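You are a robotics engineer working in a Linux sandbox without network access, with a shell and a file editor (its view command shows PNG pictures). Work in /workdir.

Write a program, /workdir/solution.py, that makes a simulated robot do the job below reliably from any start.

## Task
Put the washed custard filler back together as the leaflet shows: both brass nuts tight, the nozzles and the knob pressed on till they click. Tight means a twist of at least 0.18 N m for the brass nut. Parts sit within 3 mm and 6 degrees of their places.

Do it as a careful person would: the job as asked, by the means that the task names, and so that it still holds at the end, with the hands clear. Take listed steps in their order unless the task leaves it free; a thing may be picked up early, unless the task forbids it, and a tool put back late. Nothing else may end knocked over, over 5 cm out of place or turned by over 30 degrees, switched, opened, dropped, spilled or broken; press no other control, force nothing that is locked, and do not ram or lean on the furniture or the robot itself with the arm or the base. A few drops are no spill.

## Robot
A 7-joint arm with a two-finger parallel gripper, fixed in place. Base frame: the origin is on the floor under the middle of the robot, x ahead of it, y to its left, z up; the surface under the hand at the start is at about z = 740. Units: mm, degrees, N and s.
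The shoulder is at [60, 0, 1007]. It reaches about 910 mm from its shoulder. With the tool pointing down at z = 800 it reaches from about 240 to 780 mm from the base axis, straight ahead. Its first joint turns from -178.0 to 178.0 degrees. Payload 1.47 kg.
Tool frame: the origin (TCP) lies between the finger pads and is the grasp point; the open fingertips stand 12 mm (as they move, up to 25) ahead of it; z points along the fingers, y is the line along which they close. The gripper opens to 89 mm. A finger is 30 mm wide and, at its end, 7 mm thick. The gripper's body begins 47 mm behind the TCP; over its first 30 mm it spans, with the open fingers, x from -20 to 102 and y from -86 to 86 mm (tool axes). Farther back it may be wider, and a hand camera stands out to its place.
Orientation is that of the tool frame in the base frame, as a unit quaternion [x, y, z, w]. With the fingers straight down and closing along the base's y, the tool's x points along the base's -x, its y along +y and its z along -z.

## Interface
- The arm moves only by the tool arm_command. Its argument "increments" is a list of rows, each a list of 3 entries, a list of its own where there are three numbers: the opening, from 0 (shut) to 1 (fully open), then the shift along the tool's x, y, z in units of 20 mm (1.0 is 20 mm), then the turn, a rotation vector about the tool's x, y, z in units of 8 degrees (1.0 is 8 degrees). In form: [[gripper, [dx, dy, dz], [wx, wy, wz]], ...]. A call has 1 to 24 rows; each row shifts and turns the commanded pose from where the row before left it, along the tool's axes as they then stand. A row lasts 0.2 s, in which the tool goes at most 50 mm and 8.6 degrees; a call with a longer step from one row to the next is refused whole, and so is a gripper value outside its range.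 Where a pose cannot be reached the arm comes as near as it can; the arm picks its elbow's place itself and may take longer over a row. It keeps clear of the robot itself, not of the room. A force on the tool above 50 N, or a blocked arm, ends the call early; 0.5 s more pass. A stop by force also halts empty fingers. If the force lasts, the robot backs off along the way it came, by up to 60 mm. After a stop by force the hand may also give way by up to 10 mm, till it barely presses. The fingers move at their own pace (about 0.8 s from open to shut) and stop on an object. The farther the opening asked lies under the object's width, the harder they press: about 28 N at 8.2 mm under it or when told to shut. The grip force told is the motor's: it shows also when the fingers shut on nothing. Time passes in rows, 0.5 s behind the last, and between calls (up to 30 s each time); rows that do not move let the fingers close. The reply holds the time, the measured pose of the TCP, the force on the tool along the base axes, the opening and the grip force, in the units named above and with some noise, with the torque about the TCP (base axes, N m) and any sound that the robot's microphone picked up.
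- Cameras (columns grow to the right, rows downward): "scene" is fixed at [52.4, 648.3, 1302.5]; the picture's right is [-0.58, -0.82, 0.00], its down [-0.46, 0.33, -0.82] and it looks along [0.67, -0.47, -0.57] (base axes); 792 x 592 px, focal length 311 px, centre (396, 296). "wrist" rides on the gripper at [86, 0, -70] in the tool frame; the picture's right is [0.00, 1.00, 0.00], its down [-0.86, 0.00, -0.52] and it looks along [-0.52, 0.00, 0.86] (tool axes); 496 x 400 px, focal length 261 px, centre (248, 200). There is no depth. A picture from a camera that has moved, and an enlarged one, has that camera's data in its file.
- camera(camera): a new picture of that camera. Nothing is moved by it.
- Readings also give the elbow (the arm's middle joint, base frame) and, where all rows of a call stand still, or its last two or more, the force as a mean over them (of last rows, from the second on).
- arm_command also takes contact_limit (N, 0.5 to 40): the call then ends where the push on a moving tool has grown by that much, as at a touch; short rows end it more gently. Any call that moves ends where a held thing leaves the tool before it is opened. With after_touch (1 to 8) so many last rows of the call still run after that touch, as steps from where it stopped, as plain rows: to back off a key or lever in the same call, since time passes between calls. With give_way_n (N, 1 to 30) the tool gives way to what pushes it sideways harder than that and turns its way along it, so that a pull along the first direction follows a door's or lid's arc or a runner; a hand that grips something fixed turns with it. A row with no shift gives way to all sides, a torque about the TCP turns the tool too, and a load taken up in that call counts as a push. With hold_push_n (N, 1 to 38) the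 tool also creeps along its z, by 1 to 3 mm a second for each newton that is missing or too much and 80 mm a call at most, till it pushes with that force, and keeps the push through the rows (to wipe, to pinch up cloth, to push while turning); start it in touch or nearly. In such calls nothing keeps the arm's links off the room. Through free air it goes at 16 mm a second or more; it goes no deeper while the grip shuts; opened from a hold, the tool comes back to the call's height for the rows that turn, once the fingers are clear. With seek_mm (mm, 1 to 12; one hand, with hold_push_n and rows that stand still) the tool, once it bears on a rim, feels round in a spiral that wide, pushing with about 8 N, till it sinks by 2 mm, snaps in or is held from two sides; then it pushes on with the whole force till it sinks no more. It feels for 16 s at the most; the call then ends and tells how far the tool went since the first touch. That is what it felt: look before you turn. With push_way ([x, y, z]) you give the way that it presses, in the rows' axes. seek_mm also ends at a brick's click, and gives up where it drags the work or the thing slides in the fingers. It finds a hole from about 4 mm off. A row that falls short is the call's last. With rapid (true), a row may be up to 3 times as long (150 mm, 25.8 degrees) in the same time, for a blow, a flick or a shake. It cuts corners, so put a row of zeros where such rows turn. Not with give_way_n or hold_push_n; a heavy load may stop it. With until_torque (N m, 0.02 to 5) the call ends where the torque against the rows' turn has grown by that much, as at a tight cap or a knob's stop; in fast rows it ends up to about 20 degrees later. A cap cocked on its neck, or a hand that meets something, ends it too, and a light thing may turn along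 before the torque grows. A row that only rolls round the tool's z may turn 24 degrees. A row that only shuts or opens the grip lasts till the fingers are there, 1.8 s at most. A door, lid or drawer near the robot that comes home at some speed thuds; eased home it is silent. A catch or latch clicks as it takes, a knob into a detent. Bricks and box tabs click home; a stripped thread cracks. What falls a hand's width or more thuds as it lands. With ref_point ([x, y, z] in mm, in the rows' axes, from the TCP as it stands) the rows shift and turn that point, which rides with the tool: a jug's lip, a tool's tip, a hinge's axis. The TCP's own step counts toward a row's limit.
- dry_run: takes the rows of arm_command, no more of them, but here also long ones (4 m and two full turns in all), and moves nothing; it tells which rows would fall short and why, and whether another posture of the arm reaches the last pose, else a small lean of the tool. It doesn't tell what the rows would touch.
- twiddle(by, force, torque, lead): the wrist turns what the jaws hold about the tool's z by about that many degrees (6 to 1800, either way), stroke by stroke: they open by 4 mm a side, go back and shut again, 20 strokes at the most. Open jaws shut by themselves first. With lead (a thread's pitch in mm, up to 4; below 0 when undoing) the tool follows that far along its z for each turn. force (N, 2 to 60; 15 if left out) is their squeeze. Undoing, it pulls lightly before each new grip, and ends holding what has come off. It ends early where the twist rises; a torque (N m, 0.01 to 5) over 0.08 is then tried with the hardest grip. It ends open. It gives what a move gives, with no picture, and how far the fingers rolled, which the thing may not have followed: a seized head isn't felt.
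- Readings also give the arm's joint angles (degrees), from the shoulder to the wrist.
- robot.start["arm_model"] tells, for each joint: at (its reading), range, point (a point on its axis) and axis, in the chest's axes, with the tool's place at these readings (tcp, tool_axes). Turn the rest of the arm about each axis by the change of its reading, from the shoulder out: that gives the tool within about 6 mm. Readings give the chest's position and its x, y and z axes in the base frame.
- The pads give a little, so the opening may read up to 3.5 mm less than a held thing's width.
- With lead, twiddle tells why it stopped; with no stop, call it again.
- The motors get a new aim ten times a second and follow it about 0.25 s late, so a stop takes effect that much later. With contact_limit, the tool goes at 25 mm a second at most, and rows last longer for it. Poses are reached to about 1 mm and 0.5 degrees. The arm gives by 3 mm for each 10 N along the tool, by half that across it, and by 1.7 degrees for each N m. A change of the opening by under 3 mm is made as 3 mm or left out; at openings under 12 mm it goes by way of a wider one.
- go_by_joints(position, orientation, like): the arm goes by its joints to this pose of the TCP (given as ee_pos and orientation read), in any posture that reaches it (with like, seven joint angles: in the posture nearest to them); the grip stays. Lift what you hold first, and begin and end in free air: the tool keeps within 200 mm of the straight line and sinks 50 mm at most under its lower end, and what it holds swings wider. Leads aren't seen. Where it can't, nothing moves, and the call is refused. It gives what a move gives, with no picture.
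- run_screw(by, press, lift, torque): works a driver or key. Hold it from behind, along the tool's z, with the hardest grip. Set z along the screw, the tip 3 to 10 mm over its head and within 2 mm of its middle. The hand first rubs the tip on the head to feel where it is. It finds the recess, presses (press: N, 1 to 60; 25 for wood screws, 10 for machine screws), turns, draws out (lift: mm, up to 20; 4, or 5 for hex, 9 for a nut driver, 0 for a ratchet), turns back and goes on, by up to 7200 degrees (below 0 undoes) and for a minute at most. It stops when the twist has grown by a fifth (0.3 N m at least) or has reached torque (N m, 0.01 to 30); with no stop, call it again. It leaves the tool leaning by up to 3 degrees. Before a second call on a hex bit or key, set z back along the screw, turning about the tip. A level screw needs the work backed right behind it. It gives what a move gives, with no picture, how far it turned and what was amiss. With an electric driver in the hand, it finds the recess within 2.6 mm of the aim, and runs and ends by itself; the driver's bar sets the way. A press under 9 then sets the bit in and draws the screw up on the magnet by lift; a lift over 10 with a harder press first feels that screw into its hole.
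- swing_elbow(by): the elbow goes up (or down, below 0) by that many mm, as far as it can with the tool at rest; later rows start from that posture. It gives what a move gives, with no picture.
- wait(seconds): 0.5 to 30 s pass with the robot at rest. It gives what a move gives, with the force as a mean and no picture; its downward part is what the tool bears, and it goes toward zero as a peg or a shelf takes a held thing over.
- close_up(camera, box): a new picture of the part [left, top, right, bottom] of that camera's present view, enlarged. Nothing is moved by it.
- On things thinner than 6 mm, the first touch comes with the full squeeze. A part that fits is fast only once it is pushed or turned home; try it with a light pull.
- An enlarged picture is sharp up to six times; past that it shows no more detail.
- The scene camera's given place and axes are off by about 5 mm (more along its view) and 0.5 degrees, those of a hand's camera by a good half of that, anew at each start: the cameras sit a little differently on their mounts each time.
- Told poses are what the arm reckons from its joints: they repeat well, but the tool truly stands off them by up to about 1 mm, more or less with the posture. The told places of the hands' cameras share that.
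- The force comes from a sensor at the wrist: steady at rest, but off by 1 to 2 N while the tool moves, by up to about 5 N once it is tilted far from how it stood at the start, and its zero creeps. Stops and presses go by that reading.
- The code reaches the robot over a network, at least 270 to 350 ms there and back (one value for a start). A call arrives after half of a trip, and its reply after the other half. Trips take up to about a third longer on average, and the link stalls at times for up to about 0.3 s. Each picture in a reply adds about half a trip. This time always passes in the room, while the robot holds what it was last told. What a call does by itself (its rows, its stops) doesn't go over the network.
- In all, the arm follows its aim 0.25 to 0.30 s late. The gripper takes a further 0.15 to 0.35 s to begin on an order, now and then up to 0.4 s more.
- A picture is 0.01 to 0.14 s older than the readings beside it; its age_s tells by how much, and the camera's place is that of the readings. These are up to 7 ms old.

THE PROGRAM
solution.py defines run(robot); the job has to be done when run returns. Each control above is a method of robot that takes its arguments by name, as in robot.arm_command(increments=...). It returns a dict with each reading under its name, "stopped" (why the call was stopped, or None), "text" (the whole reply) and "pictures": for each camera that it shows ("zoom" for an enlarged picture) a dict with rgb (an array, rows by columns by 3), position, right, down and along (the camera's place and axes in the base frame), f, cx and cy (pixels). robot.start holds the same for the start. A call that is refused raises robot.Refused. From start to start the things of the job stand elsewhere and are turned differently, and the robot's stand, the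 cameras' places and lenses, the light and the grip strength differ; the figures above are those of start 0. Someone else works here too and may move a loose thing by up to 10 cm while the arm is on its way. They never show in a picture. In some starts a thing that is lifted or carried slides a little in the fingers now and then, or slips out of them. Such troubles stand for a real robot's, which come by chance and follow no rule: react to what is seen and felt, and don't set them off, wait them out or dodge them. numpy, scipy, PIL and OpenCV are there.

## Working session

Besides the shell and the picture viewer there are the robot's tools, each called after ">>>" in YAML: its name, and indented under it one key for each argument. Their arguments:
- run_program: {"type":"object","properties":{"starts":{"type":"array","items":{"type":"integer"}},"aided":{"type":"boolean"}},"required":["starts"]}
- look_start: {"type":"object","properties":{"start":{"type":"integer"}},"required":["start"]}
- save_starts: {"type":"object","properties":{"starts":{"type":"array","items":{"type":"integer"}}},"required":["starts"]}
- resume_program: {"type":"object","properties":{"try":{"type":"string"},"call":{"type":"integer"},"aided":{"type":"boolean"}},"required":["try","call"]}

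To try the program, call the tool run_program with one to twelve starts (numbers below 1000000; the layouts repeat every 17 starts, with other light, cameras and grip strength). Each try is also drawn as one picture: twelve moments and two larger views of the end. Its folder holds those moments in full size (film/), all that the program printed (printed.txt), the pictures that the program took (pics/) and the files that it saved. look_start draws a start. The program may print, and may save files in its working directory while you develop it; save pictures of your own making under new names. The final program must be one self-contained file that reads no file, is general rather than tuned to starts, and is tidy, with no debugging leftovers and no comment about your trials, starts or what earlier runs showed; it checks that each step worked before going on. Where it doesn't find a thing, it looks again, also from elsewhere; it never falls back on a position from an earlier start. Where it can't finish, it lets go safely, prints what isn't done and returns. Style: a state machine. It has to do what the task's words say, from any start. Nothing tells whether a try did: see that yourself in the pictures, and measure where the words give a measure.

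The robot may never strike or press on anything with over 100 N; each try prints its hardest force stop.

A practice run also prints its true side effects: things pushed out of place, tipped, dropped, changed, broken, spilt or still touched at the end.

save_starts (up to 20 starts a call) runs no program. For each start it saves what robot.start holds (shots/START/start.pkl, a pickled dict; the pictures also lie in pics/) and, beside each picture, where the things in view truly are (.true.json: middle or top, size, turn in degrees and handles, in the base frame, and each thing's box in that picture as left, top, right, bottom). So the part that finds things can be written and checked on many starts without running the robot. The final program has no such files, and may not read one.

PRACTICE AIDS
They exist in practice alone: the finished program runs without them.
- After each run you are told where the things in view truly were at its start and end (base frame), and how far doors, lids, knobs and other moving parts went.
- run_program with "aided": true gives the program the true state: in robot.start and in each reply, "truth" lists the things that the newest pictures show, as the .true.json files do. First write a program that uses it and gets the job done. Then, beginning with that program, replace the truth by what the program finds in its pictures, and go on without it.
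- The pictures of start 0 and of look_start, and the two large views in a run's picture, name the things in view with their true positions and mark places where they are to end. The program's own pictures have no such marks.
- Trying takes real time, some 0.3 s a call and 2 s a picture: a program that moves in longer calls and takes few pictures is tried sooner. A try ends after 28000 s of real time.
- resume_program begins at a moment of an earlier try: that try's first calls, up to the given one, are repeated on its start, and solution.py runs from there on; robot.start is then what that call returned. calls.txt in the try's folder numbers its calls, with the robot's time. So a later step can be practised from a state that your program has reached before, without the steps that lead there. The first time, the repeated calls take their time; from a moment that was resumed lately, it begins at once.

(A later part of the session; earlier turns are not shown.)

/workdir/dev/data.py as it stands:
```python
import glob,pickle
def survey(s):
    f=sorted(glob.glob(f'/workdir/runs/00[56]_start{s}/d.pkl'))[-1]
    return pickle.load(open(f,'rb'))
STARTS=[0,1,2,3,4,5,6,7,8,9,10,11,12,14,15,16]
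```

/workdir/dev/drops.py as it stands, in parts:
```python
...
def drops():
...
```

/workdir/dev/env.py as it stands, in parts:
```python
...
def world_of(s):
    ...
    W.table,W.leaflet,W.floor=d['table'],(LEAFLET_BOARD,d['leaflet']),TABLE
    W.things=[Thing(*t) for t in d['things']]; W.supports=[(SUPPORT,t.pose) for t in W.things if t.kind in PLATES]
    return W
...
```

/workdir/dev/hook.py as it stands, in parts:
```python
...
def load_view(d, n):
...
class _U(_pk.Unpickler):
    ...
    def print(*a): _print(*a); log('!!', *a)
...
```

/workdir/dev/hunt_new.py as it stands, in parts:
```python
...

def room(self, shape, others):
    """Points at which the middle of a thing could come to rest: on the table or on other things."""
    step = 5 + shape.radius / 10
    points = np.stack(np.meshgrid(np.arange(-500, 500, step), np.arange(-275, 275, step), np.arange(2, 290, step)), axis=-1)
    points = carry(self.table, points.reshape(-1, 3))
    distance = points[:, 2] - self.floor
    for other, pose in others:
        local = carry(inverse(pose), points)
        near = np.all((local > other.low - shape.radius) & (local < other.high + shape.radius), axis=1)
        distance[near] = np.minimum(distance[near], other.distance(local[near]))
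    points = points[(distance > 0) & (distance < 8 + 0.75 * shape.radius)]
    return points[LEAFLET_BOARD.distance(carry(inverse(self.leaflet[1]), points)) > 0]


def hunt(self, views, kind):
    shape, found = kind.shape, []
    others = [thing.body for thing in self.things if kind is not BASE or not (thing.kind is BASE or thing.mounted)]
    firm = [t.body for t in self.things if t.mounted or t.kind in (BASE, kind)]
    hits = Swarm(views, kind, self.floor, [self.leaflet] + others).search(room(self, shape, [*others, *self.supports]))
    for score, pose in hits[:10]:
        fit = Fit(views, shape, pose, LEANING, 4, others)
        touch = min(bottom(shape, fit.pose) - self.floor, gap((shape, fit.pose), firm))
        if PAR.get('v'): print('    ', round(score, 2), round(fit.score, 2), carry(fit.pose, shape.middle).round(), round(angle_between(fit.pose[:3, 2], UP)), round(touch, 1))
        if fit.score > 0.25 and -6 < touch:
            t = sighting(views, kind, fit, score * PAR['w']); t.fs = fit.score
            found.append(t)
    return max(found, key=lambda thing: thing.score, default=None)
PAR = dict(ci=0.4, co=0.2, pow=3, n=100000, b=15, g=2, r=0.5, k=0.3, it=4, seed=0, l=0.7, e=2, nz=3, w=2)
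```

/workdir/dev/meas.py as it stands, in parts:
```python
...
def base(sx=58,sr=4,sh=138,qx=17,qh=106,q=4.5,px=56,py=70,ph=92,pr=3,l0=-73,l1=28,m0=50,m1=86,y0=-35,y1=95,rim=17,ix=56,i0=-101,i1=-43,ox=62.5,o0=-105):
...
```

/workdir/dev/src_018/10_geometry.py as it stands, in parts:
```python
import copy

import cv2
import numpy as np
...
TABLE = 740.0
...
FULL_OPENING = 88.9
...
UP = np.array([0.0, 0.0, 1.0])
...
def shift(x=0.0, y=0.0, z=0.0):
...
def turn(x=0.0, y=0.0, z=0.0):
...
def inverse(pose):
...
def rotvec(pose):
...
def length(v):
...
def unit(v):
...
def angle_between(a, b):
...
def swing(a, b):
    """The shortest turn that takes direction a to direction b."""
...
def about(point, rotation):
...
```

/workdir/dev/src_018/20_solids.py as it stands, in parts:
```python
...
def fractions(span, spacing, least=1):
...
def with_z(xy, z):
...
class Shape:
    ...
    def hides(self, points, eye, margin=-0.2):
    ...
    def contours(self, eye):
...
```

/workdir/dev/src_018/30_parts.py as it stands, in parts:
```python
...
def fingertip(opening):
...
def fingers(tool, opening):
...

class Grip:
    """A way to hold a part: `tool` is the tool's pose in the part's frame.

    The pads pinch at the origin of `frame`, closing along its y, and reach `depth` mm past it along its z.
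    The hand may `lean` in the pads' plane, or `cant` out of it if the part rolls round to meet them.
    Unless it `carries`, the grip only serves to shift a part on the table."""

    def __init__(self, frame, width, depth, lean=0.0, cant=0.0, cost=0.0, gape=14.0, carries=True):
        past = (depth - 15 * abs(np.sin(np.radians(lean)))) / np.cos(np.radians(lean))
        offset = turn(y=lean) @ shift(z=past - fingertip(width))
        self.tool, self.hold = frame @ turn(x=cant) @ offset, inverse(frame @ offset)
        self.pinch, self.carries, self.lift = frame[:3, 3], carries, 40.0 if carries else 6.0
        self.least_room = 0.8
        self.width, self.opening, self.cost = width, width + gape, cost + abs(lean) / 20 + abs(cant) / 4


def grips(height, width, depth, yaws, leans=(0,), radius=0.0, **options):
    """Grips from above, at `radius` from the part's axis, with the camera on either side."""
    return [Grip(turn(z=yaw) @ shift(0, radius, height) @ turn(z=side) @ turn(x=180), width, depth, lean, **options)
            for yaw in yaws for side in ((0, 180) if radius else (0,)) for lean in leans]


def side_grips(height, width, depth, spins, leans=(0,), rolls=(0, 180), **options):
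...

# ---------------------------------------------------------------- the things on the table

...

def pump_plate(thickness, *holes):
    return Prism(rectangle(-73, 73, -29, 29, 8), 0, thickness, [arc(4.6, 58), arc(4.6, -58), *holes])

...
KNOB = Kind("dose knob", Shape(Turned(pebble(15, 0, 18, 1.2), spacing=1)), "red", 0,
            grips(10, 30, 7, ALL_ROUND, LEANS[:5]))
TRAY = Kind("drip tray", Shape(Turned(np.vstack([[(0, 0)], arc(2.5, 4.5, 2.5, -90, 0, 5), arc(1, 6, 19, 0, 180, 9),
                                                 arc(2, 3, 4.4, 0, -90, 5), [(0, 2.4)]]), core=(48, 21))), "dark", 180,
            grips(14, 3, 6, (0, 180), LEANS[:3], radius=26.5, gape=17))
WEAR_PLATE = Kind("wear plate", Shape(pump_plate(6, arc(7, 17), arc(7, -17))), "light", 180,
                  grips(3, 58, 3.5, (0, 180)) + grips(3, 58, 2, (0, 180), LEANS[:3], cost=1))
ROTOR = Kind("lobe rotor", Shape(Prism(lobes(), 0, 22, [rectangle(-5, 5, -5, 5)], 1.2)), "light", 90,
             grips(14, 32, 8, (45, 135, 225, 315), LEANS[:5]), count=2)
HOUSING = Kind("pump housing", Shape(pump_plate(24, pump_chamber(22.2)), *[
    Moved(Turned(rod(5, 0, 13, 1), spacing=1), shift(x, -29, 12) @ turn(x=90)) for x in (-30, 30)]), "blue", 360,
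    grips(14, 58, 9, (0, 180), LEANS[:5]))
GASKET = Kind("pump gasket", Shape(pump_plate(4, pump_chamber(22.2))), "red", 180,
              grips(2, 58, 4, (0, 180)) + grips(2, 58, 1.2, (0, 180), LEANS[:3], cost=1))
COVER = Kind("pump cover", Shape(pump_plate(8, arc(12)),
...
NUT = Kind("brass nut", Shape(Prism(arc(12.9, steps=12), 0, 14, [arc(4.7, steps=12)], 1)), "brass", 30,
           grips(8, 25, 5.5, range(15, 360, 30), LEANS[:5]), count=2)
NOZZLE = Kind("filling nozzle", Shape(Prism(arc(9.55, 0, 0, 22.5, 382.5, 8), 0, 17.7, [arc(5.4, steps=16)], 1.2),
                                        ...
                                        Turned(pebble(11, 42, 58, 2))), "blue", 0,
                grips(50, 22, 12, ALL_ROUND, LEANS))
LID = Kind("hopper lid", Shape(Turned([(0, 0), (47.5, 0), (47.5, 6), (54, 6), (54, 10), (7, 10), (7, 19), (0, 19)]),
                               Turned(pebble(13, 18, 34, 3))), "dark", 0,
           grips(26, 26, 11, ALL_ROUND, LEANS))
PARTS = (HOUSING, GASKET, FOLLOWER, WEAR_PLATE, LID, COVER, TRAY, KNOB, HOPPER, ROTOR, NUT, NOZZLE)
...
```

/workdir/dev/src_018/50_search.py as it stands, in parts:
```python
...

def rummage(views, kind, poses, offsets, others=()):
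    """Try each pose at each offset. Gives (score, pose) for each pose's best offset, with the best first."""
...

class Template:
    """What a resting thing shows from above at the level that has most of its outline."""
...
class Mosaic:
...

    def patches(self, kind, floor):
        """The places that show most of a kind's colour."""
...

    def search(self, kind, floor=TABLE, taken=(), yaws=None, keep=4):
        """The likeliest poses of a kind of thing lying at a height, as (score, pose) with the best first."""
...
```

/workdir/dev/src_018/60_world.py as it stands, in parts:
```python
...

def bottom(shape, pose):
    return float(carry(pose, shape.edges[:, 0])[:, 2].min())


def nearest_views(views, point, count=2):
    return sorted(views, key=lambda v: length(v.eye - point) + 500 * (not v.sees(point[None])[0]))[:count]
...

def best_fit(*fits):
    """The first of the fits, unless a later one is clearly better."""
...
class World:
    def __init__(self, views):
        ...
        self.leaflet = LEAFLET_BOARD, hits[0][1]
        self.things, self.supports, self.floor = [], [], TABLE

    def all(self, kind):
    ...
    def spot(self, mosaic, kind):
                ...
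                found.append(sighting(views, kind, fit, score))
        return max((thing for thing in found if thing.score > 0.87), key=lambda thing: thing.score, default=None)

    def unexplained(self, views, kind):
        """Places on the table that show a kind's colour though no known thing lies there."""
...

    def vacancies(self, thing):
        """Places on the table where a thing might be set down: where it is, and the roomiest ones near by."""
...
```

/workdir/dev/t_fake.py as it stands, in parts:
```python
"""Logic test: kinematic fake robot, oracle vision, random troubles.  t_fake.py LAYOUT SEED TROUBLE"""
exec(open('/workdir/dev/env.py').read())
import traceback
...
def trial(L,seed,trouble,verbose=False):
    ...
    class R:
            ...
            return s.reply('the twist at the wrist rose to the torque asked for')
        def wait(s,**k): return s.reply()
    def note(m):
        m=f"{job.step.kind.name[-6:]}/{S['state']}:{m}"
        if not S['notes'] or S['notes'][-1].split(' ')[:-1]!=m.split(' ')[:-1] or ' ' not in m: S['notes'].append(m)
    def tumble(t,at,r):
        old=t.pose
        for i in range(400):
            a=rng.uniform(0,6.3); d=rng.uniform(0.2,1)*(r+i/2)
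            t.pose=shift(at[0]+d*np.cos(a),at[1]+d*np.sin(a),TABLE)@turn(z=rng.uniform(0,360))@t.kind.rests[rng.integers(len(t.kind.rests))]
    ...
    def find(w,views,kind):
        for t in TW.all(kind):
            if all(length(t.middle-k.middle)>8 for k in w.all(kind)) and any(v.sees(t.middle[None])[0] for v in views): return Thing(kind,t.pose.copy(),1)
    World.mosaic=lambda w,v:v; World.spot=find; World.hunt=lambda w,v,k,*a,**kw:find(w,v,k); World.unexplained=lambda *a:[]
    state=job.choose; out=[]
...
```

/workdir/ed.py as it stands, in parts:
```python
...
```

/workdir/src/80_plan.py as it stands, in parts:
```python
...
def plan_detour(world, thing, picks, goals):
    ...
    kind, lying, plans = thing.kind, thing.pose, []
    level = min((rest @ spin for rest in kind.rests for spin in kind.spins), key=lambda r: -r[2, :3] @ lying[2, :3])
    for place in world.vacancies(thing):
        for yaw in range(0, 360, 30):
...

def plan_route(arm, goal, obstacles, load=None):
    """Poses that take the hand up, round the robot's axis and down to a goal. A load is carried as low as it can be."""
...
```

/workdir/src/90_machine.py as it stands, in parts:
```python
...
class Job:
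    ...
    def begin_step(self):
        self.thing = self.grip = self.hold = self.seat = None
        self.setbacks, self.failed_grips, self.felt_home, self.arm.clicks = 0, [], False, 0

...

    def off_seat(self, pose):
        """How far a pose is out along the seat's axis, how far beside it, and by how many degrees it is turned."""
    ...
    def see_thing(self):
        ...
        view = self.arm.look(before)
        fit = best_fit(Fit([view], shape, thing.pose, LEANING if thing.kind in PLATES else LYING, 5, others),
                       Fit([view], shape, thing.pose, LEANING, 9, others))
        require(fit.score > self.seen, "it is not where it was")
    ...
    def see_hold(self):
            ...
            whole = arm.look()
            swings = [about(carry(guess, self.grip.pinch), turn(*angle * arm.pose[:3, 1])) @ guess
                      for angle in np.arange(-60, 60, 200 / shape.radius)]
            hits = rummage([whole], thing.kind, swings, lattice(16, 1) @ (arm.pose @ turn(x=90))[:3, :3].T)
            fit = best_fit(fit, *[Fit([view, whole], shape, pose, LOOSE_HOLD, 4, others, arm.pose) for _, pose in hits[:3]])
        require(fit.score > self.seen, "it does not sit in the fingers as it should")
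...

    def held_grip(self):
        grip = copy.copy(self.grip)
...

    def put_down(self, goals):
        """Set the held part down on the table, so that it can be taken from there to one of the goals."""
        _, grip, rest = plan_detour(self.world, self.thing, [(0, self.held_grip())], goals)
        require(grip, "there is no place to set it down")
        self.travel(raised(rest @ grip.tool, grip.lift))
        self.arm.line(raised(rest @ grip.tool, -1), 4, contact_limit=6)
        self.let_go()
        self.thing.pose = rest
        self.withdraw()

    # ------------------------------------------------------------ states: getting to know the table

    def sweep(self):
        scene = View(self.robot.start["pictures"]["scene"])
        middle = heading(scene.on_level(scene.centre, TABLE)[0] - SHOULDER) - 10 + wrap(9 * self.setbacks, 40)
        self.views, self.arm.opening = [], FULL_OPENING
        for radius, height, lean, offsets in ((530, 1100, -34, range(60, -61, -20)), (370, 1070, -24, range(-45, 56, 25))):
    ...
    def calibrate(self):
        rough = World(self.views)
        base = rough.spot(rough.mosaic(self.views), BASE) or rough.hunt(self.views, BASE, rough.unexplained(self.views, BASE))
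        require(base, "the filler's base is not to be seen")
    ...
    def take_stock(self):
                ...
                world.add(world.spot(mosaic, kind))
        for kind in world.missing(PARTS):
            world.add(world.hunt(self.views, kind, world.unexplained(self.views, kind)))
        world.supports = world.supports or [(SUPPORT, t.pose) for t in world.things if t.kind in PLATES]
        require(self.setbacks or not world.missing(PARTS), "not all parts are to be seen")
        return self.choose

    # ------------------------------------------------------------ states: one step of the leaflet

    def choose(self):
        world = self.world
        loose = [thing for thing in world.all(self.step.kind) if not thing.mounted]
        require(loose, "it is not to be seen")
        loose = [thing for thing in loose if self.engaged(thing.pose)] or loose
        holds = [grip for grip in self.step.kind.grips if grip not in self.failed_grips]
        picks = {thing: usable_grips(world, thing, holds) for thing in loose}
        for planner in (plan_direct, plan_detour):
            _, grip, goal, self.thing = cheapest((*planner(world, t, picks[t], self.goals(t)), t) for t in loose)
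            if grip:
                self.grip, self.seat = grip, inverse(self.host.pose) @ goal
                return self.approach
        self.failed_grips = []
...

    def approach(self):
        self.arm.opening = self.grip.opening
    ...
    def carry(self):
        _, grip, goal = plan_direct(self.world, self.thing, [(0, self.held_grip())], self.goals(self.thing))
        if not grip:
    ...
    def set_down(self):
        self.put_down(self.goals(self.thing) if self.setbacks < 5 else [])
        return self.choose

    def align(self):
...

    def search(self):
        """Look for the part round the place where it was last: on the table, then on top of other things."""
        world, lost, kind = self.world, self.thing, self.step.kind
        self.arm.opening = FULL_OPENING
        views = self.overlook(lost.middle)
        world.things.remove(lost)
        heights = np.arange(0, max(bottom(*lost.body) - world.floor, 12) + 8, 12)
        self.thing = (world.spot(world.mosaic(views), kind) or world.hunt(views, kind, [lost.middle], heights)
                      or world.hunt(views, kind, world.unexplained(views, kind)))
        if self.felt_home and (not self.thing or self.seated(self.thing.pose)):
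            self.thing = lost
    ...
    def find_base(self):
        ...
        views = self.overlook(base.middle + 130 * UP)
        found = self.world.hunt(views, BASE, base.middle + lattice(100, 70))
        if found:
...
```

```bash
cd /workdir && cat > /tmp/e.py <<'EOF'
from ed import *
# ---------- parts
between('30',"class Grip:","def grips(",'''class Grip:
    """A way to hold a part: `tool` is the tool's pose in the part's frame, `hold` the part's in the tool's once shut.

    The pads pinch at the origin of `frame`, closing along its y, and reach `depth` mm past it along its z.
    The hand may `lean` in the pads' plane, or `cant` out of it if the part rolls round to meet them.
    Unless it `carries`, the grip only serves to shift a part on the table."""

    def __init__(self, frame, width, depth, lean=0.0, cant=0.0, cost=0.0, gape=14.0, carries=True):
        past = (depth - 15 * abs(np.sin(np.radians(lean)))) / np.cos(np.radians(lean))
        offset = turn(y=lean) @ shift(z=past - fingertip(width))
        self.tool, self.hold = frame @ turn(x=cant) @ offset, inverse(frame @ offset)
        self.frame, self.carries, self.lift, self.least_room = frame, carries, 40.0 if carries else 6.0, 0.8
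        self.width, self.opening, self.cost = width, width + gape, cost + abs(lean) / 20 + abs(cant) / 4

    def shut(self, hold):
        """This grip with the part at a given pose in the fingers."""
        grip = copy.copy(self)
        grip.tool, grip.hold, grip.least_room = inverse(hold), hold, -1.0
        return grip


''')
between('30',"# ---------------------------------------------------------------- the things on the table","def pump_plate",'''def rim_grips(radius, thickness):
    """Grips on the rim of a disc that has fallen on its head."""
    return [Grip(turn(z=yaw) @ shift(radius, 0, thickness / 2) @ turn(y=-90) @ turn(z=roll), thickness, 6, cant=cant,
                 cost=6, gape=34, carries=False)
            for yaw in ALL_ROUND for roll in (90, 270) for cant in (0, 20, -20, 35, -35)]


# ---------------------------------------------------------------- the things on the table

class Kind:
    """A sort of thing: its shape and colour, the poses in which it can lie, and how it may be held.

    It looks the same after every `period` degrees about its z (0: it is round), and upside down if it is `two_sided`."""

    def __init__(self, name, shape, colour, period, holds=(), rests=(np.eye(4),), count=1, two_sided=False):
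        self.name, self.shape, self.colour, self.period = name, shape, colour, period
        self.grips, self.count, self.two_sided = list(holds), count, two_sided
        self.rests = [grounded(shape, rest) for rest in rests]
        self.spins = [turn(z=angle) for angle in np.arange(0, 360, period or 15)]
        self.ups = np.array([(rest @ spin)[2, :3] for rest in rests for spin in self.spins])

    def yaws(self, pose, step):
        """The turns about the vertical that make the thing look different from how it lies."""
        return np.arange(0, (self.period or 1) if abs(pose[2, 2]) > 0.99 else 360, step)

    def face_up(self, pose):
        return pose @ about(self.shape.middle, turn(y=180)) if self.two_sided and pose[2, 2] < 0 else pose

    def levelled(self, pose):
        """The way of lying on the table that is nearest to a pose, at the origin."""
        return grounded(self.shape, pose @ swing(self.ups[np.argmax(self.ups @ pose[2, :3])], pose[2, :3]))

    @functools.cached_property
    def pinches(self):
        """Makeshift grips for a part that has tumbled: from all round each line of closing, also with the pads' corners."""
        lines = {grip.frame.tobytes(): grip for grip in self.grips}.values()
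        slides = (0, -0.5 * self.shape.radius, 0.5 * self.shape.radius) if self.period >= 180 else (0,)
        return [Grip(line.frame @ shift(slide) @ turn(y=pitch) @ shift(aside), line.width, depth, gape=10, carries=False,
                     cost=6 - depth / 2 + abs(slide) / 20 + abs(aside) / 9)
                for line in lines for slide in slides for pitch in ALL_ROUND
                for aside, depth in ((0, 7), (0, 2.5), (9, 4.5), (-9, 4.5))]


def grounded(shape, pose):
    """The pose shifted so that the body stands on the origin."""
    return shift(*-carry(pose, shape.middle)[:2], -bottom(shape, pose)) @ pose


''')
sub('60','''def bottom(shape, pose):
    return float(carry(pose, shape.edges[:, 0])[:, 2].min())


''','')
sub('30','def grounded(shape, pose):','''def bottom(shape, pose):
    return float(carry(pose, shape.edges[:, 0])[:, 2].min())


def grounded(shape, pose):''')
sub('10','import copy\n','import copy\nimport functools\n')
sub('30',"grips(10, 30, 7, ALL_ROUND, LEANS[:5]))","grips(10, 30, 7, ALL_ROUND, LEANS[:5]), two_sided=True)")
sub('30',"radius=26.5, gape=17))","radius=26.5, gape=17)\n            + grips(10, 56, 3, (0, 180), cost=6, gape=10, carries=False))")
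sub('30',"grips(3, 58, 2, (0, 180), LEANS[:3], cost=1))","grips(3, 58, 2, (0, 180), LEANS[:3], cost=1), two_sided=True)")
sub('30',"(45, 135, 225, 315), LEANS[:5]), count=2)","(45, 135, 225, 315), LEANS[:5]), count=2, two_sided=True)")
sub('30',"grips(14, 58, 9, (0, 180), LEANS[:5]))","grips(14, 58, 9, (0, 180), LEANS[:5]), two_sided=True)")
sub('30',"grips(2, 58, 1.2, (0, 180), LEANS[:3], cost=1))","grips(2, 58, 1.2, (0, 180), LEANS[:3], cost=1), two_sided=True)")
sub('30',"range(15, 360, 30), LEANS[:5]), count=2)","range(15, 360, 30), LEANS[:5]), count=2, two_sided=True)")
sub('30',"grips(50, 22, 12, ALL_ROUND, LEANS))","grips(50, 22, 12, ALL_ROUND, LEANS) + rim_grips(41, 5))")
sub('30',"grips(26, 26, 11, ALL_ROUND, LEANS))","grips(26, 26, 11, ALL_ROUND, LEANS) + rim_grips(43, 10))")
# ---------- search
between('50',"def rummage(","class Template",'''def rummage(view, kind, poses, offsets):
    """Each pose at the offset where it best matches a view, with the best first."""
    field = np.dstack([*grain(view.tone, 4.0, 1.0), view.colour(kind.colour)]) * view.open_area()[..., None]
    found = []
    for pose in poses:
        trace = Trace(view, kind.shape, pose, whole=True)
        trace.edges = spaced(trace.edges, 66)
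        trace.place(pose)
        u, v = trace.across.T
        edges = sample(field, view.project_shifted(trace.points, offsets))
        inner = carry(pose, trace.edges[::3, 0] - 1.2 * (trace.edges[::3, 2] + trace.edges[::3, 3]))
        scores = np.mean(edges[..., 0] * (u * u - v * v) + edges[..., 1] * 2 * u * v, axis=1)
        scores += 0.3 * sample(field, view.project_shifted(inner, offsets))[..., 2].mean(axis=1)
        found.append((scores.max(), shift(*offsets[scores.argmax()]) @ pose))
    return [pose for _, pose in sorted(found, key=lambda hit: -hit[0])]


def spaced(rows, count):
    return rows[np.int32(fractions(count, 1) * len(rows))]


def sphere(count):
    """Directions spread evenly all round."""
    z, angle = 1 - 2 * fractions(count, 1), np.pi * (3 - np.sqrt(5)) * np.arange(count)
    return with_z(np.sqrt(1 - z * z)[:, None] * np.stack([np.cos(angle), np.sin(angle)], axis=1), z)


def jitter(turns, rotvecs):
    return Rotation.from_rotvec(rotvecs).as_matrix() @ turns


SIDES = sphere(120)


@functools.cache
def portraits(shape):
    """What a shape shows to each of the SIDES, and how rich in edges that is.

    A portrait has 64 contour points, 64 points a step along the contour, 32 just inside and 32 just outside."""
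    points, counts = [], []
    for side in SIDES:
        edges, silhouette = shape.contours(shape.middle + 350 * side)
        lines, rim = spaced(edges, 64), edges[silhouette]
        out = unit(np.cross(rim[:, 1], side))
        out *= 2.5 * np.sign(np.sum(out * (rim[:, 2] + rim[:, 3]), axis=1))[:, None]
        bare = ~shape.hides(rim[:, 0] + out - 2 * shape.radius * side, 1e4 * side)
        rim, out = spaced(rim[bare, 0], 32), spaced(out[bare], 32)
        points.append(np.vstack([lines[:, 0], lines[:, 0] + lines[:, 1], rim - out, rim + out]))
        counts.append(len(edges))
    return np.float32(points - shape.middle), np.sqrt(counts / np.mean(counts))


class Swarm:
    """Searches a few views for a thing in any pose: many random poses are rated, and the best ones climb uphill."""

    def __init__(self, views, kind, floor, others, random):
        self.views, self.kind, self.floor, self.random = views, kind, floor, random
        self.hull = kind.shape.skin[np.unique(np.argmax(SIDES @ kind.shape.skin.T, axis=1))] - kind.shape.middle
        self.fields = []
        for view in views:
            fresh = view.open_area()
            colour = view.colour(kind.colour) * (fresh + view.open_area(others)) / 2
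            for shape, pose in others:
                for pixel in view.project(carry(pose, Trace(view, shape, pose).edges[:, 0])):
                    cv2.circle(fresh, np.int32(pixel + 0.5).tolist(), 2, 0.3, -1)
            edges = grain(view.tone, 2.5, 1.0) * fresh
            self.fields.append(np.dstack([*edges, colour, colour + 2 * np.hypot(*edges) ** 2]))

    def blurred(self, blur):
        """The fields blurred by so many mm, with the edges kept about as strong."""
        gain = np.float32([max(1, blur / 2)] * 2 + [1, 1])
        return [gain * cv2.GaussianBlur(field, (0, 0), blur * view.focal / (view.eye[2] - TABLE))
                for view, field in zip(self.views, self.fields)]

    def rate(self, places, turns, fields):
        scores, (points, richness) = np.zeros(len(places)), portraits(self.kind.shape)
        for view, field in zip(self.views, fields):
            sides = np.argmax(((view.eye - places)[:, None] @ turns)[:, 0] @ SIDES.T, axis=1)
            local = points[sides] @ np.float32(turns.transpose(0, 2, 1) @ view.pose[:3, :3])
            local += np.float32(carry(inverse(view.pose), places))[:, None]
            pixels = np.float32(view.centre) + local[..., :2] * (view.focal / np.maximum(local[..., 2:], 1))
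            u, v = np.moveaxis(pixels[:, 64:128] - pixels[:, :64], 2, 0)
            edges, colours = sample(field, pixels[:, :64]), sample(field, pixels[:, 128:])[..., 2]
            normals = np.stack([v * v - u * u, -2 * u * v]) / (u * u + v * v + 1e-4)
            agreement = edges[..., 0] * normals[0] + edges[..., 1] * normals[1]
            one_way = np.hypot(*np.mean(agreement * normals, axis=2))
            scores += (agreement.mean(axis=1) - 0.7 * one_way) * richness[sides]
            scores += 0.3 * colours[:, :32].mean(axis=1) - 0.15 * colours[:, 32:].mean(axis=1)
        return scores / len(self.views) - np.maximum(self.least_heights(turns) - places[:, 2] - 2, 0) / 30

    def least_heights(self, turns):
        return self.floor - (turns[:, 2] @ self.hull.T).min(axis=1)

    def scatter(self, room, count=100000):
        """Random poses near the points of `room` that show edges or the colour; half of them lie about level."""
        random, room = self.random, room[:len(room) // 50 * 50]
        hints = [sample(field, view.project(room).reshape(50, -1, 2))[..., 3].ravel() + 1e-3
                 for view, field in zip(self.views, self.blurred(self.kind.shape.radius / 3))]
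        odds = np.prod(hints, axis=0, dtype=float) ** (3 / len(hints))
        places = random.choice(room, count, p=odds / odds.sum()) + random.normal(0, 3, (count, 3))
        turns = Rotation.from_quat(random.normal(size=(count, 4))).as_matrix()
        level = np.array([(turn(z=yaw) @ rest)[:3, :3] for rest in self.kind.rests for yaw in range(0, 360, 3)])
        turns[::2] = jitter(random.choice(level, count // 2), random.normal(0, 0.2, (count // 2, 3)))
        places[:, 2] = np.maximum(places[:, 2], self.least_heights(turns))
        return places, turns

    def search(self, room):
        """The likeliest poses with the middle near a point of `room`, as (score, pose) with the best first."""
        shape, blur = self.kind.shape, 1 + self.kind.shape.radius / 12
        (places, turns), fields = self.scatter(room), self.blurred(blur)
        scores = np.hstack([self.rate(*batch, fields) for batch in zip(np.split(places, 20), np.split(turns, 20))])
        for keep, share in ((1000, 1), (600, 0.8), (400, 0.6), (200, 0.45), (100, 0.3), (50, 0.2), (25, 0.15)):
            order = np.argsort(-scores)
            niches = np.round(np.hstack([places / (10 + shape.radius / 3), 2 * turns[:, :, 2]]))[order]
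            best = order[np.sort(np.unique(niches, axis=0, return_index=True)[1])[:keep]]
            places, turns, fields = places[best], turns[best], self.blurred(share * blur)
            strides = (share * blur + 0.3) * np.tile(np.linspace(0, 1.4, 12), len(best))[:, None]
            for _ in range(4):
                places = places.repeat(12, axis=0) + self.random.normal(0, strides * (1, 1, 1.5))
                turns = jitter(turns.repeat(12, axis=0), self.random.normal(0, strides * (2, 2, 1) / shape.radius))
                scores = self.rate(places, turns, fields)
                best = scores.reshape(-1, 12).argmax(axis=1) + 12 * np.arange(len(best))
                places, turns, scores = places[best], turns[best], scores[best]
        poses = np.tile(np.eye(4), (len(places), 1, 1))
        poses[:, :3, :3], poses[:, :3, 3] = turns, places - turns @ shape.middle
        return [(scores[i], poses[i]) for i in np.argsort(-scores)[:10]]


''')
between('50',"    def patches(","    def search(self, kind, floor=TABLE","")
# ---------- world
sub('60',"self.things, self.supports, self.floor = [], [], TABLE","self.things, self.supports, self.floor = [], [], TABLE\n        self.random = np.random.default_rng(0)")
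between('60',"    def unexplained(","    def vacancies",'''    def room(self, shape, others):
        """Points at which the middle of a thing could come to rest: on the table or on other things."""
        axes = [np.arange(low, high, 5 + shape.radius / 10) for low, high in ((-500, 500), (-275, 275), (2, 290))]
        points = carry(self.table, np.stack(np.meshgrid(*axes), axis=-1).reshape(-1, 3))
        distance = points[:, 2] - self.floor
        for other, pose in others + self.supports:
            local = carry(inverse(pose), points)
            near = np.all((local > other.low - shape.radius) & (local < other.high + shape.radius), axis=1)
            distance[near] = np.minimum(distance[near], other.distance(local[near]))
        points = points[(distance > 0) & (distance < 8 + 0.75 * shape.radius)]
        return points[LEAFLET_BOARD.distance(carry(inverse(self.leaflet[1]), points)) > 0]

    def hunt(self, views, kind):
        """Matches for a kind of thing that may lie anywhere and anyhow; good ones score about 2 or more."""
        shape, found = kind.shape, []
        things = [thing for thing in self.things if kind is not BASE or not (thing.kind is BASE or thing.mounted)]
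        others, firm = [t.body for t in things], [t.body for t in things if t.mounted or t.kind in (BASE, kind)]
        swarm = Swarm(views, kind, self.floor, [self.leaflet, *others], self.random)
        for score, pose in swarm.search(self.room(shape, others)):
            pose = kind.face_up(pose)
            level = shift(*carry(pose, shape.middle)[:2], self.floor) @ kind.levelled(pose)
            guesses = [(level, LYING)] if pose[2, 2] > -0.3 and bottom(shape, pose) < self.floor + 12 else []
            guesses += [(pose, LEANING)] if kind is not BASE else []
            fits = [Fit(views, shape, guess, spread, 5, others) for guess, spread in guesses]
            fits = [fit for fit in fits if fit.score > 0.25
                    and min(bottom(shape, fit.pose) - self.floor, gap((shape, fit.pose), firm)) > -6]
            if fits:
                found.append(sighting(views, kind, best_fit(*fits), 2 * score))
        return found

''')
sub('60',"return max((thing for thing in found if thing.score > 0.87), key=lambda thing: thing.score, default=None)","return likeliest(found, 0.87)")
sub('60',"def best_fit(*fits):",'''def likeliest(things, least):
    return max((thing for thing in things if thing.score > least), key=lambda thing: thing.score, default=None)


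def best_fit(*fits):''')
# ---------- plan
sub('80',"""    level = min((rest @ spin for rest in kind.rests for spin in kind.spins), key=lambda r: -r[2, :3] @ lying[2, :3])
""","""    level = kind.levelled(lying)
""")
sub('80',"def plan_route(",'''def plan_righting(world, thing, picks):
    """A transfer that turns a tumbled thing as near to upright as the hand can, and ends just above the table."""
    kind, shape, options = thing.kind, thing.kind.shape, []
    tools = [turn(*lean) @ turn(x=180) for lean in lattice(60, 10)]
    ups = np.array([tool[2, :3] for tool in tools])
    hand_depths = functools.cache(lambda opening: np.array([lowest(tool, opening) for tool in tools]))
    for cost, grip in picks:
        tilts = np.degrees(np.arccos(np.clip(ups @ grip.hold[:3, :3] @ kind.ups.T, -1, 1).max(axis=1)))
        falls = np.maximum((ups @ carry(grip.hold, shape.skin).T).min(axis=1) - hand_depths(grip.opening) + 4, 0)
        costs = cost + (tilts / 20) ** 2 + falls / 3
        best = costs.argmin()
        options.append((costs[best], grip, shift(z=falls[best]) @ grounded(shape, tools[best] @ grip.hold)))
    places, obstacles = world.vacancies(thing), world.obstacles(thing) + world.supports
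    for cost, grip, pose in sorted(options, key=lambda option: option[0])[:12]:
        for place in places:
            rests = [shift(*place) @ turn(z=yaw) @ pose for yaw in range(0, 360, 30)]
            rests = [rest for rest in rests if gap((shape, rest), obstacles) > 20]
            rest = plan_put(world, thing, grip.shut(grip.hold), rests)[2]
            if rest is not None:
                return cost, grip, rest
    return NO_PLAN


def plan_pick(world, thing, goals, failed):
    """Plans for taking a thing up, as (cost, grip, where it goes): straight to a goal, by a detour, or to right it."""
    picks = usable_grips(world, thing, [grip for grip in thing.kind.grips if grip not in failed])
    yield plan_direct(world, thing, picks, goals)
    yield plan_detour(world, thing, picks, goals)
    for cost, grip in usable_grips(world, thing, [grip for grip in thing.kind.pinches if grip not in failed]):
        if clearance(thing.pose @ grip.tool, grip.width + 6, [thing.body]) > 0:
            picks.append((cost, grip))
    yield plan_righting(world, thing, picks)


def plan_route(''')
# ---------- machine
sub('90',"self.setbacks, self.failed_grips, self.felt_home, self.arm.clicks = 0, [], False, 0","self.setbacks, self.failed_grips, self.visited, self.felt_home, self.arm.clicks = 0, [], [], False, 0")
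sub('90',"carry(guess, self.grip.pinch)","(guess @ self.grip.frame)[:3, 3]")
sub('90',"""hits = rummage([whole], thing.kind, swings, lattice(16, 1) @ (arm.pose @ turn(x=90))[:3, :3].T)
            fit = best_fit(fit, *[Fit([view, whole], shape, pose, LOOSE_HOLD, 4, others, arm.pose) for _, pose in hits[:3]])""",
"""hits = rummage(whole, thing.kind, swings, lattice(16, 1) @ (arm.pose @ turn(x=90))[:3, :3].T)[:3]
            fit = best_fit(fit, *[Fit([view, whole], shape, hit, LOOSE_HOLD, 4, others, arm.pose) for hit in hits])""")
between('90',"    def held_grip(self):","    # ------------------------------------------------------------ states: getting",'''    def put_down(self, goals):
        """Set the held part down, if possible so that it can go on to one of the goals. Tells whether it lies level."""
        picks = [(0, self.grip.shut(self.hold))]
        _, level, rest = plan_detour(self.world, self.thing, picks, goals)
        if not level:
            rest = plan_righting(self.world, self.thing, picks)[2]
        require(rest is not None, "there is no place to set it down")
        tool = rest @ inverse(self.hold)
        self.travel(raised(tool, self.grip.lift))
        self.arm.line(raised(tool, -1), 4, contact_limit=6)
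        self.let_go()
        self.thing.pose = rest
        self.withdraw()
        return bool(level)

''')
sub('90',"""base = rough.spot(rough.mosaic(self.views), BASE) or rough.hunt(self.views, BASE, rough.unexplained(self.views, BASE))""","base = rough.spot(rough.mosaic(self.views), BASE)")
sub('90',"""        for kind in world.missing(PARTS):
            world.add(world.hunt(self.views, kind, world.unexplained(self.views, kind)))
""","")
sub('90',"""        require(self.setbacks or not world.missing(PARTS), "not all parts are to be seen")
        return self.choose
""",'''        require(self.setbacks or not world.missing(PARTS), "not all parts are to be seen")
        return self.choose if self.loose() else self.scour

    def scour(self):
        """The part lies level nowhere: pick out what looks most like it, to be looked at from close by."""
        pairs = zip(self.views[self.setbacks % 2::2], self.views[self.setbacks % 2 + 1::2])
        hints = [thing for pair in pairs for thing in self.world.hunt(pair, self.step.kind)]
        for hint in hints:
            hint.score -= 0.25 * sum(length(hint.middle - place) < 60 for place in self.visited)
        self.thing = likeliest(hints, 0)
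        require(self.thing, "it is not to be seen")
        self.world.add(self.thing)
        self.visited.append(self.thing.middle)
        return self.search
''')
between('90',"    def choose(self):","    def approach(self):",'''    def choose(self):
        loose = [thing for thing in self.loose() if self.engaged(thing.pose)] or self.loose()
        require(loose, "it is not to be seen")
        for plans in zip(*[plan_pick(self.world, thing, self.goals(thing), self.failed_grips) for thing in loose]):
            _, grip, goal, self.thing = cheapest((*plan, thing) for plan, thing in zip(plans, loose))
            if grip:
                self.grip, self.seat = grip, inverse(self.host.pose) @ goal
                return self.approach
        self.failed_grips = []
        raise Setback("there is no way to grip it")

''')
sub('90',"    def off_seat(self, pose):",'''    def loose(self):
        return [thing for thing in self.world.all(self.step.kind) if not thing.mounted]

    def off_seat(self, pose):''')
sub('90',"[(0, self.held_grip())], self.goals(self.thing))","[(0, self.grip.shut(self.hold))], self.goals(self.thing))")
sub('90',"""        self.put_down(self.goals(self.thing) if self.setbacks < 5 else [])
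        return self.choose
""","""        level = self.put_down(self.goals(self.thing))
        self.put_downs += 1
        require(self.put_downs < 3, "it still lies badly")
        return self.choose if level else self.search
""")
sub('90',"self.setbacks, self.failed_grips, self.visited, self.felt_home, self.arm.clicks = 0, [], [], False, 0","self.setbacks = self.put_downs = self.arm.clicks = 0\n        self.failed_grips, self.visited, self.felt_home = [], [], False")
between('90',"    def search(self):","        if self.felt_home and",'''    def search(self):
        """Look for the part round the place where it was last."""
        world, lost = self.world, self.thing
        self.arm.opening = FULL_OPENING
        views = self.overlook(lost.middle)
        world.things.remove(lost)
        self.thing = (likeliest(world.hunt(views, lost.kind), max(1.35, 2 - 0.13 * self.setbacks))
                      or world.spot(world.mosaic(views), lost.kind))
''')
sub('90',"found = self.world.hunt(views, BASE, base.middle + lattice(100, 70))","found = likeliest(self.world.hunt(views, BASE), 1.2)")
EOF
PYTHONPATH=. python3 /tmp/e.py && cat > dev/t_hunt2.py <<'EOF'
__name__='x'
exec(open('/workdir/dev/drops.py').read())
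import os
PAR={}
for a in sys.argv[1:]:
    if '=' in a: PAR[a.split('=')[0]]=eval(a.split('=')[1])
E=drops()
def one(i):
    e=E[i]; job=e['job']; W=job.world; kind=job.thing.kind; W.random=np.random.default_rng(PAR.get('seed',0))
    W.things=[t for t in W.things if not t.mounted and t is not job.thing]
    views=[load_view(e['dir'],n) for n in e['views']]
    t0=time.time(); t=likeliest(W.hunt(views,kind),0); dt=time.time()-t0
    err=min(length(t.middle-c['centre']) for c in e['c']) if t else -1
    s=W.spot(W.mosaic(views),kind)
    vis=[int(sum(v.sees(np.array([c['centre']]),W.bodies())[0] for v in views)) for c in e['c']]
    return i,kind.name[-7:],err,(round(float(t.score),2),round(angle_between(t.pose[:3,2],UP))) if t else None,[c['tilt'] for c in e['c']],vis,round(dt,1),'spot %.2f %.0f'%(s.score,min(length(s.middle-c['centre']) for c in e['c'])) if s else '',t.pose if t else None
ids=PAR.get('ids',range(len(E)))
pid=os.fork()
res=[one(i) for i in list(ids)[(pid==0)::2]]
if pid==0: pickle.dump(res,open('/tmp/half.pkl','wb')); os._exit(0)
os.wait(); res=sorted(res+pickle.load(open('/tmp/half.pkl','rb')),key=lambda r:r[0])
for r in res:
    if PAR.get('all') or not 0<=r[2]<6: print(r[0],r[1],round(r[2],1),*r[3:8])
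print('good',sum(0<=r[2]<6 for r in res),len(res),'time',np.mean([r[6] for r in res]))
if 'ids' not in PAR: pickle.dump(res,open('/tmp/hunt_res.pkl','wb'))
EOF
export OMP_NUM_THREADS=1 OPENBLAS_NUM_THREADS=1; python3 --version; python3 dev/t_hunt2.py all=1
```

```text
Python 3.13.15
0 se knob 3.2 (2.72, 2) [0] [2] 6.9 
1 ip tray 2.7 (2.48, 10) [13] [2] 6.0 spot 1.30 13
2 r plate 162.4 (1.21, 37) [34] [2] 5.9 
3 e rotor 3.3 (1.55, 79) [90, 0] [2, 1] 6.1 
4 housing 0.8 (2.14, 0) [90] [2] 5.9 spot 1.48 1
5  gasket 1.4 (2.46, 30) [31] [2] 6.2 spot 1.06 2
6 p cover 0.6 (2.52, 1) [0] [2] 5.0 spot 1.05 1
7 ass nut 1.4 (2.63, 5) [0, 0] [2, 1] 5.0 spot 1.25 7
8 ass nut 1.1 (2.69, 0) [0, 0] [2, 2] 4.9 spot 1.38 1
9  nozzle 1.0 (2.01, 96) [96, 96] [2, 2] 5.0 spot 1.38 1
10 hopper 1.2 (1.62, 90) [90] [2] 5.6 
11 r plate 1.3 (2.67, 15) [16] [2] 4.9 spot 1.12 13
12 per lid 4.9 (2.96, 177) [180] [2] 4.9 spot 1.24 2
13 se knob 2.8 (2.41, 16) [0] [2] 4.9 
14 ip tray 803.7 (1.61, 1) [90] [2] 4.9 
15 r plate 2.2 (2.64, 0) [180] [2] 5.4 spot 1.66 4
16 e rotor 1.5 (2.32, 0) [0, 0] [2, 1] 5.9 spot 1.39 2
17 e rotor 305.0 (1.46, 59) [180, 0] [0, 0] 5.0 
18 housing 1.6 (2.23, 6) [83] [2] 5.4 spot 1.33 3
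19  gasket 1.0 (2.44, 21) [22] [2] 4.8 spot 1.05 107
20 p cover 1.1 (2.25, 30) [31] [2] 5.5 
21 ass nut 2.0 (1.27, 9) [0, 0] [2, 0] 5.0 
22  nozzle 1.3 (1.71, 96) [96, 96] [0, 2] 4.7 spot 1.25 1
23  nozzle 2.1 (2.0, 98) [96, 96] [2, 1] 4.6 spot 1.34 1
24 hopper 1.3 (2.63, 0) [0] [2] 5.0 
25 r plate 3.5 (2.48, 12) [13] [2] 4.8 spot 1.27 9
26 per lid 1.4 (2.72, 0) [0] [2] 4.7 spot 1.61 1
27 se knob 1.9 (2.23, 4) [0] [2] 5.3 
28 ip tray 10.5 (2.35, 0) [12] [2] 4.9 spot 1.26 11
29 r plate 299.0 (1.55, 59) [159] [2] 5.2 
30 e rotor 1.2 (1.5, 5) [0, 0] [2, 0] 4.8 
31 e rotor 2.7 (1.69, 3) [0, 180] [1, 2] 4.9 
32 housing 13.4 (1.76, 0) [64] [2] 6.0 
33  gasket 1.0 (2.55, 17) [16] [2] 5.4 spot 1.53 1
34 p cover 1.6 (2.21, 15) [16] [2] 5.1 
35 ass nut 4.6 (2.82, 8) [0, 0] [2, 2] 4.9 spot 1.43 2
36  nozzle 2.5 (1.65, 80) [96, 77] [0, 2] 5.2 
37  nozzle 3.4 (1.81, 97) [96, 96] [2, 2] 5.1 spot 1.26 1
38 hopper 4.2 (1.45, 86) [87] [2] 5.0 
39 r plate 1.4 (2.68, 0) [0] [2] 4.9 spot 1.61 1
40 per lid 2.6 (1.7, 17) [16] [2] 4.4 
41 se knob 1.4 (3.03, 0) [0] [2] 4.9 spot 1.61 1
42 ip tray 3.0 (2.04, 2) [0] [2] 4.5 spot 1.41 2
43 r plate 202.5 (1.38, 63) [31] [2] 4.6 
44 e rotor 3.7 (2.16, 81) [0, 90] [1, 2] 4.7 
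45 e rotor 3.5 (2.19, 78) [90, 90] [2, 2] 4.8 
46 housing 2.2 (2.14, 3) [89] [2] 5.0 spot 1.33 4
47  gasket 1.6 (2.55, 9) [8] [2] 4.4 spot 1.34 2
48 p cover 1.5 (2.13, 25) [25] [2] 4.7 
49 ass nut 1.7 (2.6, 0) [0, 0] [0, 2] 4.4 spot 1.31 2
50 ass nut 1.8 (2.69, 0) [0, 0] [2, 2] 4.3 spot 1.35 2
51  nozzle 149.3 (1.27, 106) [96, 88] [0, 2] 4.7 
52 hopper 1.0 (1.42, 90) [90] [2] 5.0 
53 r plate 4.0 (2.69, 12) [13] [2] 4.3 spot 1.17 11
54 per lid 7.1 (2.19, 159) [180] [2] 4.5 
good 46 55 time 5.069090909090908
```

```bash
cd /workdir && cat > /tmp/e.py <<'EOF'
from ed import *
sub('60',"""            level = shift(*carry(pose, shape.middle)[:2], self.floor) @ kind.levelled(pose)
            guesses = [(level, LYING)] if pose[2, 2] > -0.3 and bottom(shape, pose) < self.floor + 12 else []
            guesses += [(pose, LEANING)] if kind is not BASE else []
""","""            guesses = [(self.settled(kind, pose, 12, 100), LYING)] + [(pose, LEANING)] * (kind is not BASE)
""")
sub('60',"found.append(sighting(views, kind, best_fit(*fits), 2 * score))","found.append(sighting(views, kind, likeliest(fits, 0), 2 * score))")
sub('60',"    def room(self, shape, others):",'''    def settled(self, kind, pose, height, tilt):
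        """The pose laid level on the table, if it is within this height and tilt of that."""
        level = shift(*carry(pose, kind.shape.middle)[:2], self.floor) @ kind.levelled(pose)
        near = bottom(kind.shape, pose) < self.floor + height and angle_between(level[2, :3], pose[2, :3]) < tilt
        return level if near or kind is BASE else pose

    def room(self, shape, others):''')
sub('90',"""        fit = best_fit(Fit([view], shape, thing.pose, LEANING if thing.kind in PLATES else LYING, 5, others),
                       Fit([view], shape, thing.pose, LEANING, 9, others))""","""        guesses = [(self.world.settled(thing.kind, thing.pose, 3, 25), LYING, 5)] * (thing.kind not in PLATES)
        guesses += [(thing.pose, LEANING, 5), (thing.pose, LEANING, 9)]
        fit = best_fit(*[Fit([view], shape, *guess, others) for guess in guesses])""")
sub('90',"max(1.35, 2 - 0.13 * self.setbacks)","max(1.25, 1.8 - 0.1 * self.setbacks)")
sub('dev/t_fake.py',"        def wait(s,**k): return s.reply()","        def wait(s,**k): return s.reply()\n        def dry_run(s,increments):\n            assert 1<=len(increments)<=24\n            return dict(text='would fall short' if rng.random()<0.03 else '')\n        def go_by_joints(s,position,orientation,like):\n            s.pose=shift(*position); s.pose[:3,:3]=Rotation.from_quat(orientation).as_matrix(); s.roll=-like[6]\n            if S['held'] is not None: S['held'].pose=s.pose@S['hold']\n            return s.reply()")
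sub('dev/t_fake.py',"World.hunt=lambda w,v,k,*a,**kw:find(w,v,k); World.unexplained=lambda *a:[]","World.hunt=lambda w,v,k:[t for t in [find(w,v,k)] if t]")
sub('dev/t_fake.py',"t.pose.copy(),1)","t.pose.copy(),2)")
sub('dev/env.py',"    W.things=[Thing(*t)","    W.random=np.random.default_rng(0); W.things=[Thing(*t)")
EOF
PYTHONPATH=. python3 /tmp/e.py && cat > dev/t_right.py <<'EOF'
exec(open('/workdir/dev/env.py').read())
cv2.setNumThreads(1)
from multiprocessing import Pool
CASES=[(KNOB,turn(x=90)),(NUT,turn(x=90)@turn(z=15)),(ROTOR,turn(x=90)@turn(z=45)),(TRAY,turn(x=180)),(TRAY,turn(x=90)),(HOUSING,turn(x=-90)),(HOUSING,turn(y=90)),(HOUSING,turn(x=30)),(COVER,turn(y=162.6)),(COVER,turn(y=180)),(COVER,turn(x=110)),(WEAR_PLATE,turn(x=25)),(WEAR_PLATE,turn(y=35)),(GASKET,turn(x=15)),(GASKET,turn(x=40)),(LID,turn(x=180)),(LID,turn(x=150)),(LID,turn(x=35)),(FOLLOWER,turn(x=125)),(FOLLOWER,turn(x=180)),(HOPPER,turn(x=180)),(NOZZLE,np.eye(4))]
def one(a):
    i,seed=a; kind,R=CASES[i]; rng=np.random.default_rng(seed*100+i); L=[0,1,2,3,5,7,10][seed%7]; W=world_of(L); t=W.all(kind)[0]
    while True:
        p=carry(W.table,[rng.uniform(-450,450),rng.uniform(-230,150),0])
        t.pose=shift(p[0],p[1],TABLE)@turn(z=rng.uniform(0,360))@grounded(kind.shape,R)
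        if gap(t.body,W.obstacles(t)+W.supports)>10 and 330<length(p[:2])<720: break
    st=[s for s in STEPS if s.kind is kind][0]; host=W.all(BASE)[0].pose@{BASE:np.eye(4),HOUSING:shift(z=86),COVER:shift(z=114),HOPPER:shift(z=122)}[st.host]
    goals=[host@st.seat@s for s in kind.spins]; t0=time.time()
    for n,(c,g,rest) in enumerate(plan_pick(W,t,goals,[])):
        if g: break
    tilt=lambda p: angle_between(kind.levelled(p)[2,:3],p[2,:3])
    return f"{kind.name[-7:]} {rotvec(R).round()} "+(f"plan{n} cost {c:.1f} picklean {angle_between((t.pose@g.tool)[:3,2],-UP):.0f} w{g.width} gc{g.cost:.1f} tilt {tilt(rest):.0f} fall {bottom(kind.shape,rest)-TABLE:.0f}" if g else 'NONE')+f" {time.time()-t0:.0f}s"
with Pool(2) as p:
    for o in p.imap(one,[(i,s) for i in (eval(sys.argv[2]) if len(sys.argv)>2 else range(len(CASES))) for s in eval(sys.argv[1])]): print(o,flush=True)
EOF
export OMP_NUM_THREADS=1 OPENBLAS_NUM_THREADS=1; python3 dev/t_right.py "[0,1]"
```

```text
se knob [90.  0.  0.] plan2 cost 5.9 picklean 15 w30 gc4.8 tilt 15 fall 0 3s
se knob [90.  0.  0.] plan2 cost 7.6 picklean 15 w30 gc2.5 tilt 30 fall 5 2s
ass nut [ 89. -12.  12.] NONE 1s
ass nut [ 89. -12.  12.] plan2 cost 5.9 picklean 15 w25 gc4.8 tilt 15 fall 0 1s
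e rotor [ 85. -35.  35.] plan2 cost 3.2 picklean 45 w32 gc2.5 tilt 15 fall 0 0s
e rotor [ 85. -35.  35.] plan2 cost 4.5 picklean 15 w32 gc2.5 tilt 15 fall 2 0s
ip tray [180.   0.   0.] plan2 cost 16.9 picklean 60 w56 gc6.3 tilt 60 fall 0 3s
ip tray [180.   0.   0.] plan2 cost 22.3 picklean 45 w56 gc6.3 tilt 75 fall 0 3s
ip tray [90.  0.  0.] NONE 0s
ip tray [90.  0.  0.] NONE 0s
housing [-90.  -0.  -0.] NONE 0s
housing [-90.  -0.  -0.] NONE 0s
housing [ 0. 90.  0.] plan2 cost 4.2 picklean 45 w58 gc2.5 tilt 15 fall 0 2s
housing [ 0. 90.  0.] plan2 cost 3.9 picklean 45 w58 gc2.5 tilt 5 fall 0 1s
housing [30.  0.  0.] plan0 cost 1.1 picklean 30 w58 gc0.0 tilt 0 fall 86 0s
housing [30.  0.  0.] plan0 cost 2.5 picklean 30 w58 gc0.0 tilt 0 fall 86 0s
p cover [  0. 163.   0.] NONE 6s
p cover [  0. 163.   0.] plan2 cost 43.4 picklean 17 w44 gc6.7 tilt 120 fall 0 10s
p cover [  0. 180.   0.] plan2 cost 43.0 picklean 0 w44 gc6.7 tilt 120 fall 0 7s
p cover [  0. 180.   0.] NONE 8s
p cover [110.   0.   0.] plan2 cost 9.5 picklean 20 w44 gc4.8 tilt 30 fall 0 7s
p cover [110.   0.   0.] plan2 cost 5.3 picklean 65 w44 gc4.4 tilt 10 fall 0 6s
r plate [25.  0.  0.] NONE 1s
r plate [25.  0.  0.] NONE 1s
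r plate [ 0. 35.  0.] plan0 cost 1.4 picklean 35 w58 gc0.0 tilt 0 fall 80 0s
r plate [ 0. 35.  0.] plan0 cost 1.4 picklean 35 w58 gc0.0 tilt 0 fall 80 0s
 gasket [15.  0.  0.] NONE 1s
 gasket [15.  0.  0.] plan0 cost 2.1 picklean 15 w58 gc1.0 tilt 0 fall 110 0s
 gasket [40.  0.  0.] NONE 0s
 gasket [40.  0.  0.] NONE 1s
per lid [180.   0.   0.] NONE 4s
per lid [180.   0.   0.] plan2 cost 17.5 picklean 55 w10 gc14.8 tilt 30 fall 0 7s
per lid [150.   0.   0.] plan2 cost 5.1 picklean 64 w10 gc2.5 tilt 30 fall 0 10s
per lid [150.   0.   0.] plan2 cost 5.1 picklean 61 w10 gc2.5 tilt 30 fall 0 10s
per lid [35.  0.  0.] plan0 cost 0.1 picklean 35 w26 gc0.0 tilt 0 fall 236 1s
per lid [35.  0.  0.] plan0 cost 1.5 picklean 15 w26 gc1.1 tilt 0 fall 236 1s
r plate [125.   0.   0.] plan2 cost 5.2 picklean 35 w5 gc2.5 tilt 30 fall 0 13s
r plate [125.   0.   0.] plan2 cost 8.8 picklean 55 w5 gc2.5 tilt 30 fall 0 6s
r plate [180.   0.   0.] plan2 cost 17.5 picklean 55 w5 gc14.8 tilt 30 fall 0 20s
r plate [180.   0.   0.] plan2 cost 17.5 picklean 55 w5 gc14.8 tilt 30 fall 0 15s
hopper [180.   0.   0.] plan2 cost 2.6 picklean 45 w32 gc2.5 tilt 3 fall 0 17s
hopper [180.   0.   0.] plan2 cost 2.5 picklean 60 w32 gc2.5 tilt 0 fall 0 17s
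 nozzle [0. 0. 0.] plan2 cost 3.3 picklean 60 w7.5 gc2.5 tilt 16 fall 0 6s
 nozzle [0. 0. 0.] plan2 cost 3.5 picklean 60 w7.5 gc2.5 tilt 16 fall 0 7s
```

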